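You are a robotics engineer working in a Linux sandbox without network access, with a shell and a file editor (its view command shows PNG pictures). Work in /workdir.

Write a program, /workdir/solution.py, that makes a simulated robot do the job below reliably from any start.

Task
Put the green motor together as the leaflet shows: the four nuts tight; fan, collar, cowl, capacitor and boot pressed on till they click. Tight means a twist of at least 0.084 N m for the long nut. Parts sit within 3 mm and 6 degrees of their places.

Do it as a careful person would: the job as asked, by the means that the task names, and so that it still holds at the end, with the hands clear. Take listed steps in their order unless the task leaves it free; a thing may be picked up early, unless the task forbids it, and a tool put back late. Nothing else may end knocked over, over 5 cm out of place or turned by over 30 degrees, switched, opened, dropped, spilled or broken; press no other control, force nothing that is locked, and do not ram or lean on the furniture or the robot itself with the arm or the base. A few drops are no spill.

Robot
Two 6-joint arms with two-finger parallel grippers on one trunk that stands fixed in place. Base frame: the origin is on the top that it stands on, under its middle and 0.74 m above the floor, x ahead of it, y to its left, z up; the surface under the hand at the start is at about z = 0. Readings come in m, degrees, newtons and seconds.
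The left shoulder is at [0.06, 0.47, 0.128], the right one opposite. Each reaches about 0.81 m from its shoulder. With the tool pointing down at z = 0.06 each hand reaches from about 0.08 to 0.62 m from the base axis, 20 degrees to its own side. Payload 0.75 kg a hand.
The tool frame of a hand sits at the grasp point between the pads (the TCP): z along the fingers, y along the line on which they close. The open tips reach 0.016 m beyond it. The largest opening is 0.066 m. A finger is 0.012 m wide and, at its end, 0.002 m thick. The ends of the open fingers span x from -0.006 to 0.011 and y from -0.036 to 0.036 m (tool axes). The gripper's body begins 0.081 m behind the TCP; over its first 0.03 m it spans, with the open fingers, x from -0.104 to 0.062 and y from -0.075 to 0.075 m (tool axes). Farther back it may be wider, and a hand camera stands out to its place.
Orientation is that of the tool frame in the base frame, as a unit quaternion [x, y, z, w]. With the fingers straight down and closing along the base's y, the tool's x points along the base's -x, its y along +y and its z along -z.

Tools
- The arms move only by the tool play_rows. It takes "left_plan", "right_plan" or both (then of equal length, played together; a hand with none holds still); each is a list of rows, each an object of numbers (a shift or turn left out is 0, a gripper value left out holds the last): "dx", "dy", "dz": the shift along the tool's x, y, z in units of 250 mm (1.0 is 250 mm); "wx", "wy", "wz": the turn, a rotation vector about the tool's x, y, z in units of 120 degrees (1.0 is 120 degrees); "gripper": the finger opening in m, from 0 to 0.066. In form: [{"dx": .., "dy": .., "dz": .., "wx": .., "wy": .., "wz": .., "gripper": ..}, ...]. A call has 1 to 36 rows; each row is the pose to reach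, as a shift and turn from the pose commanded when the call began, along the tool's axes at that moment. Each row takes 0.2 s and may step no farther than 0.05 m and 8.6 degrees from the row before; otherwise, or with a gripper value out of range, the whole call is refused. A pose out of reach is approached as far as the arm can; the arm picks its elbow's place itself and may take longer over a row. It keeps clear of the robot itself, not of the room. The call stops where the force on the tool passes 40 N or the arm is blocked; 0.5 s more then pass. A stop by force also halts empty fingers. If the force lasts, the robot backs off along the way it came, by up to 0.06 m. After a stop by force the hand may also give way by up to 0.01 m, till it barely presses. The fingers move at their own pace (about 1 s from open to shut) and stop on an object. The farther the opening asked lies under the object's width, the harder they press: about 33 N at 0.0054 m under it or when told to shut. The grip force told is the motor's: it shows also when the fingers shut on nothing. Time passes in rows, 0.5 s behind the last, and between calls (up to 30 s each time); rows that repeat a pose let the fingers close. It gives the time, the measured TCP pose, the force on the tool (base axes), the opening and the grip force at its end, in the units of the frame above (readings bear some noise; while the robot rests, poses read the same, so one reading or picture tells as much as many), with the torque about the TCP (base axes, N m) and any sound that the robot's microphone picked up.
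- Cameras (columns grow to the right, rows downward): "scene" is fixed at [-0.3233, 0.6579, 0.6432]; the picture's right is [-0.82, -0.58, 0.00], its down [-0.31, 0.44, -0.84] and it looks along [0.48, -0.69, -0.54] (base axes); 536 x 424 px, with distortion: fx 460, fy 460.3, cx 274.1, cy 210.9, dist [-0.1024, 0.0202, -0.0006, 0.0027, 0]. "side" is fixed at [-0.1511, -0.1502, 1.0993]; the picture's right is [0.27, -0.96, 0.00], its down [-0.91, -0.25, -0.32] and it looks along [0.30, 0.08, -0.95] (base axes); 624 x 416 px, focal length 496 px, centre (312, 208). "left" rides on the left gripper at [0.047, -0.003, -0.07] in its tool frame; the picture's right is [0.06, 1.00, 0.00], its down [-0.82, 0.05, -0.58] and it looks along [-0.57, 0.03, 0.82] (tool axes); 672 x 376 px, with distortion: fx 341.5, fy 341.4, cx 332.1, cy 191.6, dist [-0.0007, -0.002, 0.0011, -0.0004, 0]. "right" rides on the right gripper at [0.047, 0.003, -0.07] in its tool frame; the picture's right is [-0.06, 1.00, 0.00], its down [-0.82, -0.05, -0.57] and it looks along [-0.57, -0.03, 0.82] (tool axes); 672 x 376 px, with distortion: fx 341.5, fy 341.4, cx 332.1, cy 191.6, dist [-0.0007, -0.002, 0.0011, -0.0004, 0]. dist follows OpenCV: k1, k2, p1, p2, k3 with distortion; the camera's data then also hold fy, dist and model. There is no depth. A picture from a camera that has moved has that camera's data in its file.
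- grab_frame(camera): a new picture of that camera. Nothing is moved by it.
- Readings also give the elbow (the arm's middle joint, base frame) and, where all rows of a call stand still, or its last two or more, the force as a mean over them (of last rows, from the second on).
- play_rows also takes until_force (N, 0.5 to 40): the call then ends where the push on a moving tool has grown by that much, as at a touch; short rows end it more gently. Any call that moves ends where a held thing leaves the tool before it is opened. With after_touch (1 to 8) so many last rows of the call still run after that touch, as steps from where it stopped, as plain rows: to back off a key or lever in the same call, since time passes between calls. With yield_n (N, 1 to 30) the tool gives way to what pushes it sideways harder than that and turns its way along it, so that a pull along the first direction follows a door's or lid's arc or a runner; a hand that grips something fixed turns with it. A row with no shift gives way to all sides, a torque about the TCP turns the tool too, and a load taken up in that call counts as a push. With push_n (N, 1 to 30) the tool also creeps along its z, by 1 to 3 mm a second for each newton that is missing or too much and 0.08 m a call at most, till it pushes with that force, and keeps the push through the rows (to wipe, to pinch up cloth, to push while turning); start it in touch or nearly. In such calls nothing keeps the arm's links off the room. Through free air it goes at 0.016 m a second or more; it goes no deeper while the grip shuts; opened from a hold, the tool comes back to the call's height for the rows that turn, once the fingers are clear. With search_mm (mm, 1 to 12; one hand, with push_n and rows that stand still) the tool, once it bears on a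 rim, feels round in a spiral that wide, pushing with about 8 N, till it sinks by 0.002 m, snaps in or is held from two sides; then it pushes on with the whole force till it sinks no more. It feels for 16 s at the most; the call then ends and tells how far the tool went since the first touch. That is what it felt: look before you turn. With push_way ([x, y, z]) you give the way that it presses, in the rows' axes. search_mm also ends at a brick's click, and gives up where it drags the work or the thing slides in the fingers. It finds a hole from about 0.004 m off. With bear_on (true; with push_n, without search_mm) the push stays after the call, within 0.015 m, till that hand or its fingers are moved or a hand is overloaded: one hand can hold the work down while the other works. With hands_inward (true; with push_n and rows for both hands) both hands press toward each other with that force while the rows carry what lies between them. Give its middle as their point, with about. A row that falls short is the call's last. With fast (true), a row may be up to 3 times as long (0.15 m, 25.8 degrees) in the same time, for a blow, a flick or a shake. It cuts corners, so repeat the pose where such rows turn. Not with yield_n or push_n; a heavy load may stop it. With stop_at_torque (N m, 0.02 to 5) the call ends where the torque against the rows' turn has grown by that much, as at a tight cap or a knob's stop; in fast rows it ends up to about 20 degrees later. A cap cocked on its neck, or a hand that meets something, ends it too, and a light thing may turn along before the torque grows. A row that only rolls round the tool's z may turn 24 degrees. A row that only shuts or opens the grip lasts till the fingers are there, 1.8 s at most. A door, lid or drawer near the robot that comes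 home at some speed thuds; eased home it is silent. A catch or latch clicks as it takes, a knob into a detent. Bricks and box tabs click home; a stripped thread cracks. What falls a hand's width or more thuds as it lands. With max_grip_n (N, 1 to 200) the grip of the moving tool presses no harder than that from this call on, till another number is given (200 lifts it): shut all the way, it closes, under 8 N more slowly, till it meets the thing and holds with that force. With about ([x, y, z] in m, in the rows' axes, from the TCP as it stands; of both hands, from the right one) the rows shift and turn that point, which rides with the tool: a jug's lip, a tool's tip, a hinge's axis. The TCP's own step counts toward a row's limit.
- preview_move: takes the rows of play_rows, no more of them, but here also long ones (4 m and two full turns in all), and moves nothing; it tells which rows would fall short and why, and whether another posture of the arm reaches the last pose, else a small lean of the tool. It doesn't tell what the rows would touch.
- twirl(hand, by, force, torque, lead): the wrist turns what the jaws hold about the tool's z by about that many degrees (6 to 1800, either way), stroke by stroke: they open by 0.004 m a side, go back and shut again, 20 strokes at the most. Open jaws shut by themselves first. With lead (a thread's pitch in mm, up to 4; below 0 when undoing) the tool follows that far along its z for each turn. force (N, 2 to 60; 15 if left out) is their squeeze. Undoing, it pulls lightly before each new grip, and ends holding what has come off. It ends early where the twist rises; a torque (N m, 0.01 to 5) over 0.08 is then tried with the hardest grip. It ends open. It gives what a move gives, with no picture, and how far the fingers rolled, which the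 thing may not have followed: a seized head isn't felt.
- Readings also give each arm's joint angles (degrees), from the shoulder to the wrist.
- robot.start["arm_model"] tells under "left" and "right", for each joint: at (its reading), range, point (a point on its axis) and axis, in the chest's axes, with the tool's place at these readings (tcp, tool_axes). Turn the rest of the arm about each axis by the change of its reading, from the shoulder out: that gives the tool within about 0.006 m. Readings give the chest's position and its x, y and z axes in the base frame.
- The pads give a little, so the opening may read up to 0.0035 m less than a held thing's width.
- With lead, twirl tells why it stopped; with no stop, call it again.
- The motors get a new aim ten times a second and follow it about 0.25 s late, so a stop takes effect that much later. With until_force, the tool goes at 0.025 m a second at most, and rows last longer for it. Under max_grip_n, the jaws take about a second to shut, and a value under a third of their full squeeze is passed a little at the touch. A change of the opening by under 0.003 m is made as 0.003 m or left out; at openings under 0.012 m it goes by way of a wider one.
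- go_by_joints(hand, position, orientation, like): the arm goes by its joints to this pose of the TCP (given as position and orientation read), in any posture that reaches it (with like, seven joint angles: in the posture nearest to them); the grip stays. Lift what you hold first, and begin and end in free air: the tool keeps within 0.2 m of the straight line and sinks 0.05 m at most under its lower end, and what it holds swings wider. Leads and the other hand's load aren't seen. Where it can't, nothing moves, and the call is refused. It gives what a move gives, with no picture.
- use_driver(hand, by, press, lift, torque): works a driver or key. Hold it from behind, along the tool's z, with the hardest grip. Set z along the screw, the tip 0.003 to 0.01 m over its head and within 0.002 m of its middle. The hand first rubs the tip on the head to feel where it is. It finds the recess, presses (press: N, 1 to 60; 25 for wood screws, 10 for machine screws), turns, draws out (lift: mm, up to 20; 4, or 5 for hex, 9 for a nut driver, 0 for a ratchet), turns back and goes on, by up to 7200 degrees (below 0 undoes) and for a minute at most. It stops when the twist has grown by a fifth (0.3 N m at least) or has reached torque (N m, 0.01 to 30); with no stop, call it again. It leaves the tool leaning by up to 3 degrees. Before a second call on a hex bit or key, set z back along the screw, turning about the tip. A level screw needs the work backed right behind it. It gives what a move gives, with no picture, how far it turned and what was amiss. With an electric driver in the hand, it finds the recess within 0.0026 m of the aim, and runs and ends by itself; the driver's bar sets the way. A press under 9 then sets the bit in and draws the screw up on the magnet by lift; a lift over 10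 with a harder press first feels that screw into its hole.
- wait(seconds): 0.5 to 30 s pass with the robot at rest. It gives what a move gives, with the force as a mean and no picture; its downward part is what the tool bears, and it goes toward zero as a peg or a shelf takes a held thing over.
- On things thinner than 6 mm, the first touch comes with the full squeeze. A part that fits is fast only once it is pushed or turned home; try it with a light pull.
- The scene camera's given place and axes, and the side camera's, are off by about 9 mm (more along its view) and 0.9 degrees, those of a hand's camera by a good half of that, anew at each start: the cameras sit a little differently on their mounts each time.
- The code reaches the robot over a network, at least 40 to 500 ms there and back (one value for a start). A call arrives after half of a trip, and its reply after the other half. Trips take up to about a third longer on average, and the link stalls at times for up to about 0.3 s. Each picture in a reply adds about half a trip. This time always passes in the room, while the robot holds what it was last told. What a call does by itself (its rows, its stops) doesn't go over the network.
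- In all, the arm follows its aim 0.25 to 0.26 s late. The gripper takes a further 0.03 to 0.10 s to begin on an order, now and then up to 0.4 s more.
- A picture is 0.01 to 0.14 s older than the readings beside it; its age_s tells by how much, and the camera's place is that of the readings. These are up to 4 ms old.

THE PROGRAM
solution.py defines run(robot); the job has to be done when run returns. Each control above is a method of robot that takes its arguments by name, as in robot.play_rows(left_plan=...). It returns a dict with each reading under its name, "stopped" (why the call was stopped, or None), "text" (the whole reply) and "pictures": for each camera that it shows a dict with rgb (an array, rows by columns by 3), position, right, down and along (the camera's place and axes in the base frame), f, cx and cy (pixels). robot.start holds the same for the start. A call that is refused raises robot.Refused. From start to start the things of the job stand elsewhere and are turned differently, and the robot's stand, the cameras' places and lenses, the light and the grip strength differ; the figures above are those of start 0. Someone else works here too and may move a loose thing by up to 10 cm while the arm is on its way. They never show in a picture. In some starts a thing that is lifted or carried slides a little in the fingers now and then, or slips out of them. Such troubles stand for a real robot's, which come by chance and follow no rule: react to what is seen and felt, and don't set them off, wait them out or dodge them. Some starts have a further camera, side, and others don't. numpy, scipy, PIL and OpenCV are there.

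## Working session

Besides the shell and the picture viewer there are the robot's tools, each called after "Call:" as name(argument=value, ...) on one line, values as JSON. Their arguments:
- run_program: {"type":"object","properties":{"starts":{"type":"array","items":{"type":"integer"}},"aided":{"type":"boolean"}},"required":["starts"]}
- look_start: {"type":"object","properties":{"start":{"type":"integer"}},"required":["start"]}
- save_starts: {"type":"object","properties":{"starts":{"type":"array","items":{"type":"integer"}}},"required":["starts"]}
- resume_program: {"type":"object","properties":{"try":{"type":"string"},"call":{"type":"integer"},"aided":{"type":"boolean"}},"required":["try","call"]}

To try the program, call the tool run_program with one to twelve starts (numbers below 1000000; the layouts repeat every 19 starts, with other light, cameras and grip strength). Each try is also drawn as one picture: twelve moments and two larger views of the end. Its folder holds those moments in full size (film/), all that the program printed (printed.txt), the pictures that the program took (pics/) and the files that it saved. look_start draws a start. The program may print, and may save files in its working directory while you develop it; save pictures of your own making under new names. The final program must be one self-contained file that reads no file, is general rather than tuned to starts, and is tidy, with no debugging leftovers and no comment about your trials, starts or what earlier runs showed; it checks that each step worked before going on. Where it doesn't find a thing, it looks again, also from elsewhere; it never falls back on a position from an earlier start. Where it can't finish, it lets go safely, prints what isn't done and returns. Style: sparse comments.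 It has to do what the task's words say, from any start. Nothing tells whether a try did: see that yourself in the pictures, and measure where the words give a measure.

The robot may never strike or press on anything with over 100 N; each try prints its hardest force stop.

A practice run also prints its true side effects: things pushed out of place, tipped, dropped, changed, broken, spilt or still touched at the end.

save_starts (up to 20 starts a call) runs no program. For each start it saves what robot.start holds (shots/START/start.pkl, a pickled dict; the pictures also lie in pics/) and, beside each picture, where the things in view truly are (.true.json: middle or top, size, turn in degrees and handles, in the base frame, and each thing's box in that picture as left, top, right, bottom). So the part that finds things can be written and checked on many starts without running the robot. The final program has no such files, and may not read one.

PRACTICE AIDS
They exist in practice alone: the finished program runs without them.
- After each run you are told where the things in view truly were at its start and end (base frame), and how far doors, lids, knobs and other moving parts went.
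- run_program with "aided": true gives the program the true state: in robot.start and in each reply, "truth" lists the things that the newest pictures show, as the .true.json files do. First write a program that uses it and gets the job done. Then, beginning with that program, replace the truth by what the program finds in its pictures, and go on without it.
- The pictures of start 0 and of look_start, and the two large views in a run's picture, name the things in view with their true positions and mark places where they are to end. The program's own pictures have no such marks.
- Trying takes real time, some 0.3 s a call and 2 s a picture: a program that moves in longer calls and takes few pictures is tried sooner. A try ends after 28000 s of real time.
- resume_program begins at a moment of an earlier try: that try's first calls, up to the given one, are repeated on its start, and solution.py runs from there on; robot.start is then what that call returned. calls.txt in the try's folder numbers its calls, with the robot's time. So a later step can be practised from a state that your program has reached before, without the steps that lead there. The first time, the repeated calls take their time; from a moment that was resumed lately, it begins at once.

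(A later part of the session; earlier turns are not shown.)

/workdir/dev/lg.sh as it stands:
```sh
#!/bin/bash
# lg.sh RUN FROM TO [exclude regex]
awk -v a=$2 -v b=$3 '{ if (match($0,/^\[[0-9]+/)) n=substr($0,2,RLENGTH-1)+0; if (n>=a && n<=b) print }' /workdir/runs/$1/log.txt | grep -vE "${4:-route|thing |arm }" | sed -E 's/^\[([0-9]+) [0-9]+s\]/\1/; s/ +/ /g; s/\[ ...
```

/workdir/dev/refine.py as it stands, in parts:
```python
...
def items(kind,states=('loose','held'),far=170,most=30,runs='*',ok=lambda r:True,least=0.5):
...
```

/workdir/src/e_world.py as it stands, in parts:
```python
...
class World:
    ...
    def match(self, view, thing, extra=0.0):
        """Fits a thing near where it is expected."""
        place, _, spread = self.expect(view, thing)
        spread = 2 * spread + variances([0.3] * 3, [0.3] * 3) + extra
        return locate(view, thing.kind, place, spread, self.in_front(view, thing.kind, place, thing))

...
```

View /workdir/v/a.png

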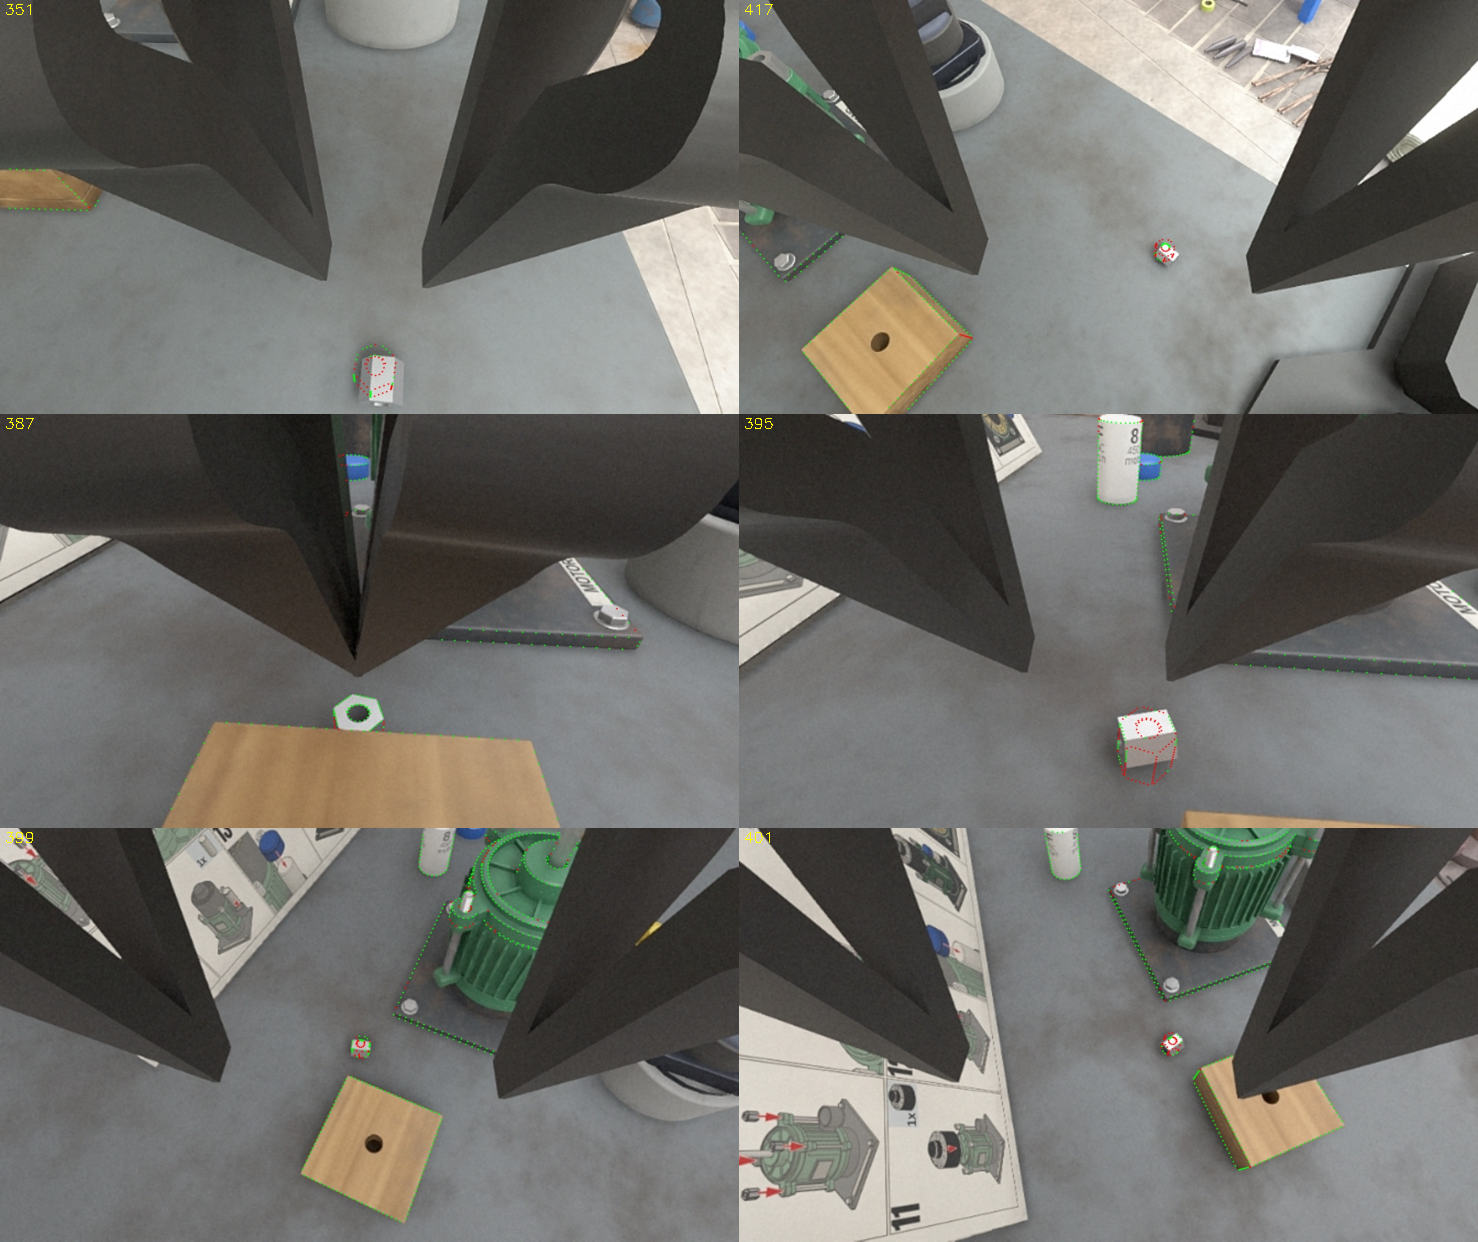

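```bash
cd /workdir; cat > dev/slides.py <<'EOF'
import sys,glob,re,numpy as np
for d in sorted(glob.glob('/workdir/runs/%s*'%sys.argv[1]),key=lambda d:int(d.split('start')[-1])):
    out=[];best={};closed=0
    for l in open(d+'/log.txt'):
        m=re.match(r'\[(\d+) \d+s\] closed',l)
        if m: closed=int(m[1])
        m=re.match(r'\[(\d+) \d+s\] feel ([a-z ]+) ([\d.]+) ([\d.]+) ([\d.]+) \[(.*)\]',l)
        if m:
            n=int(m[1]); r=(float(m[4]),m[2],np.array(m[6].split(),float),n-closed)
            if n not in best or r[0]>best[n][0]+0.08: best[n]=r
    for n,(s,k,v,dt) in best.items():
        if np.abs(v[:3]).max()>2.2 or np.abs(v[3:5]).max()>4.5 or s<0.55: out.append('%d(+%d) %s %.2f %s'%(n,dt,k,s,np.round(v[:5]).astype(int).tolist()))
    print(d.split('/')[-1],len(best),' | '.join(out))
EOF
python dev/slides.py 019 | cut -c1-900; dev/lg.sh 019_start4 545 625 'thing |arm |settle|route|view' 170 | head -70
```

```text
019_start0 0 
019_start1 81 
019_start2 42 35(+2) rotor 0.79 [2, 0, 1, 0, -1]
019_start3 87 
019_start4 81 
019_start5 38 
019_start7 5 
019_start8 83 
019_start9 81 35(+2) rotor 0.85 [1, -4, 0, -1, -1]
019_start10 85 836(+12) collar 0.87 [0, 2, -6, 3, 1]
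019_start11 38 
019_start12 6 
549 along fan 0.69 147.91 0.67 147.57
549 checked fan 0.67 0.5 [0.01 -0. 1.27 -0. 0. 20.04]
549 truth yellow cooling fan [140, -20, 158] z [0.147, 0.169] yaw -58.0 tilt 0 
549 ===== press fan cpu 156 real 3240
558 touch 147.57 14.9 [-0.31 -1.34 -5.03] [-0.8 -3.1 4.4]
559 push 14 147.56 [-0.45 -1.31 -5.05] [0.9 0.3 18.2]
565 along fan 0.69 147.6 0.65 147.39
565 checked fan 0.65 0.48 [0.01 -0. 1.09 -0. 0. 20.02]
565 truth yellow cooling fan [140, -20, 158] z [0.147, 0.169] yaw -58.0 tilt 0 
565 ===== press fan cpu 159 real 3306
584 touch 147.79 14.9 [0.7 1.15 -4.93] [0.5 -1.9 3.7]
585 push 14 147.81 [0.38 1.32 -4.92] [0.6 0.1 18.2]
591 along fan 0.71 147.5 0.65 147.69
591 checked fan 0.65 0.46 [0.01 -0. 1.39 0. 0. 20.01]
591 truth yellow cooling fan [140, -20, 158] z [0.147, 0.169] yaw -58.0 tilt 0 
591 ===== press fan cpu 162 real 3384
599 touch 147.64 14.9 [-0.23 1.39 -5.03] [-1.1 -2.5 4.5]
600 push 14 147.66 [-0.47 1.68 -5.03] [-0.4 -0.4 17.7]
605 TROUBLE the fan does not go home 
605 ===== fan cpu 164 real 3448
606 along fan 0.68 148.23 0.67 147.73
606 checked fan 0.67 0.42 [0.01 -0. 1.43 0. 0. 20.]
606 truth yellow cooling fan [140, -20, 158] z [0.147, 0.169] yaw -58.0 tilt 0 
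606 ===== press fan cpu 166 real 3451
615 touch 147.81 14.9 [0.06 -0.36 -4.83] [-1.1 -2.8 4.2]
616 push 14 147.81 [-0.04 -0.45 -4.83] [0.4 0.2 16.9]
622 along fan 0.67 147.74 0.68 147.52
622 checked fan 0.68 0.53 [0.01 -0. 1.22 0. 0. 19.98]
622 truth yellow cooling fan [140, -20, 158] z [0.147, 0.169] yaw -58.0 tilt 0 
622 ===== press fan cpu 169 real 3520
```

```bash
cd /workdir; cat dev/replay.py; cat dev/fake.py; cat dev/build.py; cat dev/x5.py; cat dev/calls.py
```

```text
"""replay.py RUN [opts]: runs the current sources on a recorded run's replies (commands are ignored)."""
import sys,glob,pickle,os
def records(run):
    f=open(f'/workdir/runs/{run}/rec.pkl','rb'); out=[]
    try:
        while True: out.append(pickle.load(f))
    except (EOFError,pickle.UnpicklingError): return out
class Played:
    class Refused(Exception): pass
    def __init__(s,run):
        r=records(run); s.start=r[0]; s.left=r[1:]
    def __getattr__(s,name):
        def call(**kw):
            if not s.left: raise KeyboardInterrupt
            n,k,d=s.left.pop(0)
            if n!=name: print('diverged: asked',name,'recorded',n); raise KeyboardInterrupt
            if isinstance(d,tuple): raise s.Refused(*d)
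            return d
        return call
def program(opts={},out='/tmp/rp'):
    src=''.join(open(f).read() for f in sorted(glob.glob('/workdir/src/[a-y]_*.py')))+'\n\nOPTS=%r\n'%opts+open('/workdir/src/z_dev.py').read()
    if 'exp' in opts: src+='\n'+open('/workdir/dev/'+opts['exp']).read()
    os.makedirs(out,exist_ok=True); open(out+'/prog.py','w').write(src); g={'__name__':'solution'}
    exec(compile(src,out+'/prog.py','exec'),g); g['DEV']['dir']=out
    return g
if __name__=='__main__':
    opts=dict(a.split('=',1) for a in sys.argv[2:]); g=program(opts,opts.get('out','/tmp/rp')); g['run'](Played(sys.argv[1]))
"""fake.py START...: runs the sources on a kinematic stand-in with perfect sight, to test planning and control flow."""
import sys,pickle,glob,json,time
sys.path.insert(0,'/workdir/dev')
from replay import program
import numpy as np
LEAF={}
def world(g,st):
    K={'cleaned rotor':'ROTOR','white grease slinger':'SLINGER','sealed motor bearing':'BEARING','green end shield':'SHIELD','black dust seal':'SEAL','brass spacer':'SPACER','long nut':'NUT','yellow cooling fan':'FAN','red fan collar':'COLLAR','black fan cowl':'COWL','white motor capacitor':'CAPACITOR','blue capacitor boot':'BOOT'}
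    out=[];leaf=None
    for f in glob.glob(f'/workdir/shots/{st}/pics/*.true.json'):
        for t in json.load(open(f))['things']:
            if 'leaflet' in t['name']: leaf=t
            if t['name'] in K and not any(k is g[K[t['name']]] and abs(p[0,3]-1000*t['centre'][0])+abs(p[1,3]-1000*t['centre'][1])<2 for k,p in out):
                out.append((g[K[t['name']]],g['pose']([1000*t['centre'][0],1000*t['centre'][1],1000*t['foot_top_z'][0]],g['rz'](t['yaw']+90))))
    return out,leaf
class Fake:
    class Refused(Exception): pass
    def __init__(s,g,st):
        s.g=g; s.start=pickle.load(open(f'/workdir/shots/{st}/start.pkl','rb')); s.d={k:v for k,v in s.start.items() if k!='pictures'}
        s.ch={n:g['Chain'](1000*np.array(s.start['chest position'])+(60,470*w,0),n=='left') for n,w in (('left',1),('right',-1))}
        s.q={n:np.delete(np.array(s.start[n+'_joint angles'],float),2) for n in s.ch}; s.c={n:s.q[n].copy() for n in s.ch}; s.t=0; s.rng=np.random.default_rng(st); s.bench=None
    def move(s,n,c):
        g=s.g; s.c[n]=c; m=s.ch[n].moments(c); rest=c+g['SAG']*m; play=(g['PLAY']+g['PLAY_UNDER_LOAD']*abs(m))*(1+0.15*s.rng.normal(size=6))
        s.q[n]=np.clip(s.q[n],rest-play,rest+play)
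    def reply(s,dt):
        s.t+=dt; d=s.d; d['clock']=s.t; d['stopped']=None; d['text']=''
        for n in s.ch: d[n+'_position']=(s.ch[n].tool(s.q[n])[:3,3]/1000).round(4).tolist(); d[n+'_joint angles']=np.insert(s.q[n],2,0).round(1).tolist()
        return dict(d)
    def play_rows(s,**kw):
        g=s.g
        for n in s.ch:
            rows=kw.get(n+'_plan')
            if rows:
                assert 1<=len(rows)<=36; T=s.ch[n].tool(s.c[n]); last=T
                for r in rows:
                    P=g['nudged'](T,np.array([r[k] for k in ('dx','dy','dz','wx','wy','wz')])*np.repeat([250,120],3)); e=g['step_between'](last,P); last=P
                    assert np.linalg.norm(e[:3])<50 and np.linalg.norm(e[3:])<8.6 or np.abs(e[:5]).max()<1e-4 and abs(e[5])<24,('row too long',e)
                    s.move(n,s.ch[n].joints(P))
                    if 'gripper' in r:
                        w=1000*r['gripper']; tip=g['carry'](s.ch[n].tool(s.q[n]),(0,0,16))
                        for t in s.bench.world.things:
                            if t.kind.width and (t.state=='held' or t.state in('loose','placed') and np.linalg.norm(g['carry'](t.pose,(0,0,t.kind.tips))-tip)<7): w=max(w,t.kind.width-0.7)
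                        s.d[n+'_grip_width']=w/1000
                dt=0.5+0.2*len(rows); side=n
        d=s.reply(dt); d[side+'_torque']=[0,0,0.2]; d[side+'_contact_force']=[0,0,0]; rows=kw[side+'_plan']; d['heard']='snap' if len(rows)==6 and np.allclose([rows[-1][k] for k in ('dx','dy','dz')],[rows[-2][k] for k in ('dx','dy','dz')]) else None
        if 'stop_at_torque' in kw:
            s.n=getattr(s,'n',0)+1
            if s.n%3==0: d['stopped']='torque'; s.c[side]=s.q[side].copy()
        return d
    def preview_move(s,**kw):
        n=list(kw)[0][:-5]; g=s.g; r=kw[n+'_plan'][-1]; P=g['nudged'](s.ch[n].tool(s.c[n]),np.array([r[k] for k in ('dx','dy','dz','wx','wy','wz')])*np.repeat([250,120],3))
        R=lambda p: np.linalg.norm((p-s.ch[n].shoulder)[:2])
        return {'text':'fall short' if R(P[:3,3])<120 or R(g['carry'](P,(0,0,-200)))<165 else 'ok'}
    def go_by_joints(s,hand,position,orientation):
        s.move(hand,s.ch[hand].joints(s.g['pose'](1000*np.array(position),s.g['Rotation'].from_quat(orientation).as_matrix()))); return s.reply(0.8)
    def twirl(s,hand,**kw):
        d=s.reply(20); d['stopped']='tight'; return d
    def wait(s,seconds): return s.reply(seconds)
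def attempt(st,opts={}):
    g=program(opts,f'/tmp/fake{st}'); R=Fake(g,st); things,leaf=world(g,st); pose,rz=g['pose'],g['rz']; Job=g['Job']
    class Sight:
        gripped=True
        def __init__(s,b): s.fits={t:type('F',(),dict(score=0.9,paint=1)) for t in b.world.things}
    def survey(b):
        R.bench=b; W=b.world
        for a in b.arms:
            a.mount=pose((47,0,-70),np.array([[0,1,0],[-0.82,0,-0.57],[-0.57,0,0.82]]).T); a.mount[:3,:3]=g['Rotation'].from_matrix(a.mount[:3,:3]).as_matrix(); a.sync()
            a.follow(a.paced(np.linspace(a.joints,a.chain.joints(b.station(a,35,230,280)),30)),66)
        for k,p in things: W.add(k,p)
        r=W.of(g['ROTOR'])[0].pose[:3,3]; W.add(g['BLOCK'],pose(r*[1,1,0]),'fixed'); b.housing=W.add(g['HOUSING'],pose(r*[1,1,0]+(-40,-175,0)),'fixed')
        b.cup=W.add(g['CUP'],b.housing.pose@pose((0,-73,0)),'fixed')
        if leaf: W.add(g['LEAFLET'],pose((1000*leaf['centre'][0],1000*leaf['centre'][1],0),rz(leaf['yaw']+90))@pose((-97,0,0)),'fixed')
        have={k:len(W.of(k)) for k in g['PARTS']}
        for k,n in g['PARTS'].items():
            for i in range(have[k],n):
                t=g['Thing'](k,pose()); sp=[p for gap,p in b.free_spots(t) if p[0,3]<-20 and (60<p[1,3]<300 if k.name in('nut','bearing','slinger') else -300<p[1,3]<-60)]; W.add(k,sp[R.rng.integers(len(sp))])
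        b.lens={a.side:g['View'](R.start['pictures'][a.side]) for a in b.arms}
    Job.survey=survey; Job.look=lambda b,arm,**kw: Sight(b); g['checkpoint']=lambda b,n: g['note']('=====',n)
    if 'patch' in opts: exec(open('/workdir/dev/'+opts['patch']).read(),dict(g=g,R=R,np=np))
    t0=time.time(); g['run'](R); L=open(f'/tmp/fake{st}/log.txt').read().splitlines()
    print(st,'calls',g['DEV']['calls'],'sim %.0f cpu %.0f'%(R.t,time.time()-t0),' '.join('%s:%s%.0f/%.1f'%(l.split(' plan ')[1].split()[0][:4],'L' if ' left ' in l else 'R',float(l.split('tilt ')[1].split()[0]),float(l.replace('right','left').split(' left ')[1].split()[0])) if ' plan ' in l else l.split('] ')[1][:44*('TROUB' in l)+5].upper() for l in L if ' plan ' in l or '] relay' in l or '] drag' in l or 'TROUBLE' in l),flush=True)
if __name__=='__main__':
    for st in [a for a in sys.argv[1:] if '=' not in a]: attempt(int(st),dict(a.split('=') for a in sys.argv[1:] if '=' in a))
import glob,sys,re
final='final' in sys.argv
src=''.join(open(f).read() for f in sorted(glob.glob('/workdir/src/[a-y]_*.py')))
if final:
    src=''.join(l for l in src.splitlines(True) if not l.rstrip().endswith('# dev'))
else:
    opts=dict(a.split('=',1) for a in sys.argv[1:] if '=' in a)
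    src+='\n\nOPTS=%r\n'%opts+open('/workdir/src/z_dev.py').read()
    if 'exp' in opts: src+='\n'+open('/workdir/dev/'+opts['exp']).read()
compile(src,'solution.py','exec')
open('/workdir/solution.py','w').write(src)
print(len(src.splitlines()),'lines','final' if final else 'dev')
def experiment(b):
    old=b.steps; b.steps=steps()
    for s,o in zip(b.steps,old): s.thing,s.done=o.thing,o.done
    for a in b.arms: a.clicks=0
    try: b.work()
    except Trouble as t: print('Stopped',t)
    b.finish()
"""calls.py RUN A B: requests and replies."""
import sys,pickle,numpy as np
np.set_printoptions(precision=1,suppress=True,linewidth=200)
run,a,b=sys.argv[1],int(sys.argv[2]),int(sys.argv[3]); f=open(f'/workdir/runs/{run}/rec.pkl','rb'); pickle.load(f)
import re
first=int(re.match(r'\[(\d+)',open(f'/workdir/runs/{run}/log.txt').readline()).group(1)) if 'state' in open(f'/workdir/runs/{run}/solution.py').read().split('OPTS=')[1].split('\n')[0] else 0
for i in range(first+1,b+1):
    n,k,d=pickle.load(f)
    if i<a: continue
    side=next((s for s in('left','right') if s+'_plan' in k),k.get('hand',k.get('camera')))
    rows=k.get(f'{side}_plan'); s=''
    if rows: r=rows[-1]; s='%d rows last %s g%s'%(len(rows),np.array([r[c] for c in('dx','dy','dz','wx','wy','wz')])*np.repeat([250,120],3),r.get('gripper'))
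    if isinstance(d,dict) and f'{side}_position' in d: s+=' -> p%s q%s F%s w%.1f %s'%(1000*np.array(d[side+'_position']),np.delete(d[side+'_joint angles'],2),np.array(d[side+'_contact_force']),1000*d[side+'_grip_width'],(d['stopped'] or '')[:70])
    print(i,n[:4],side[0],s)
```

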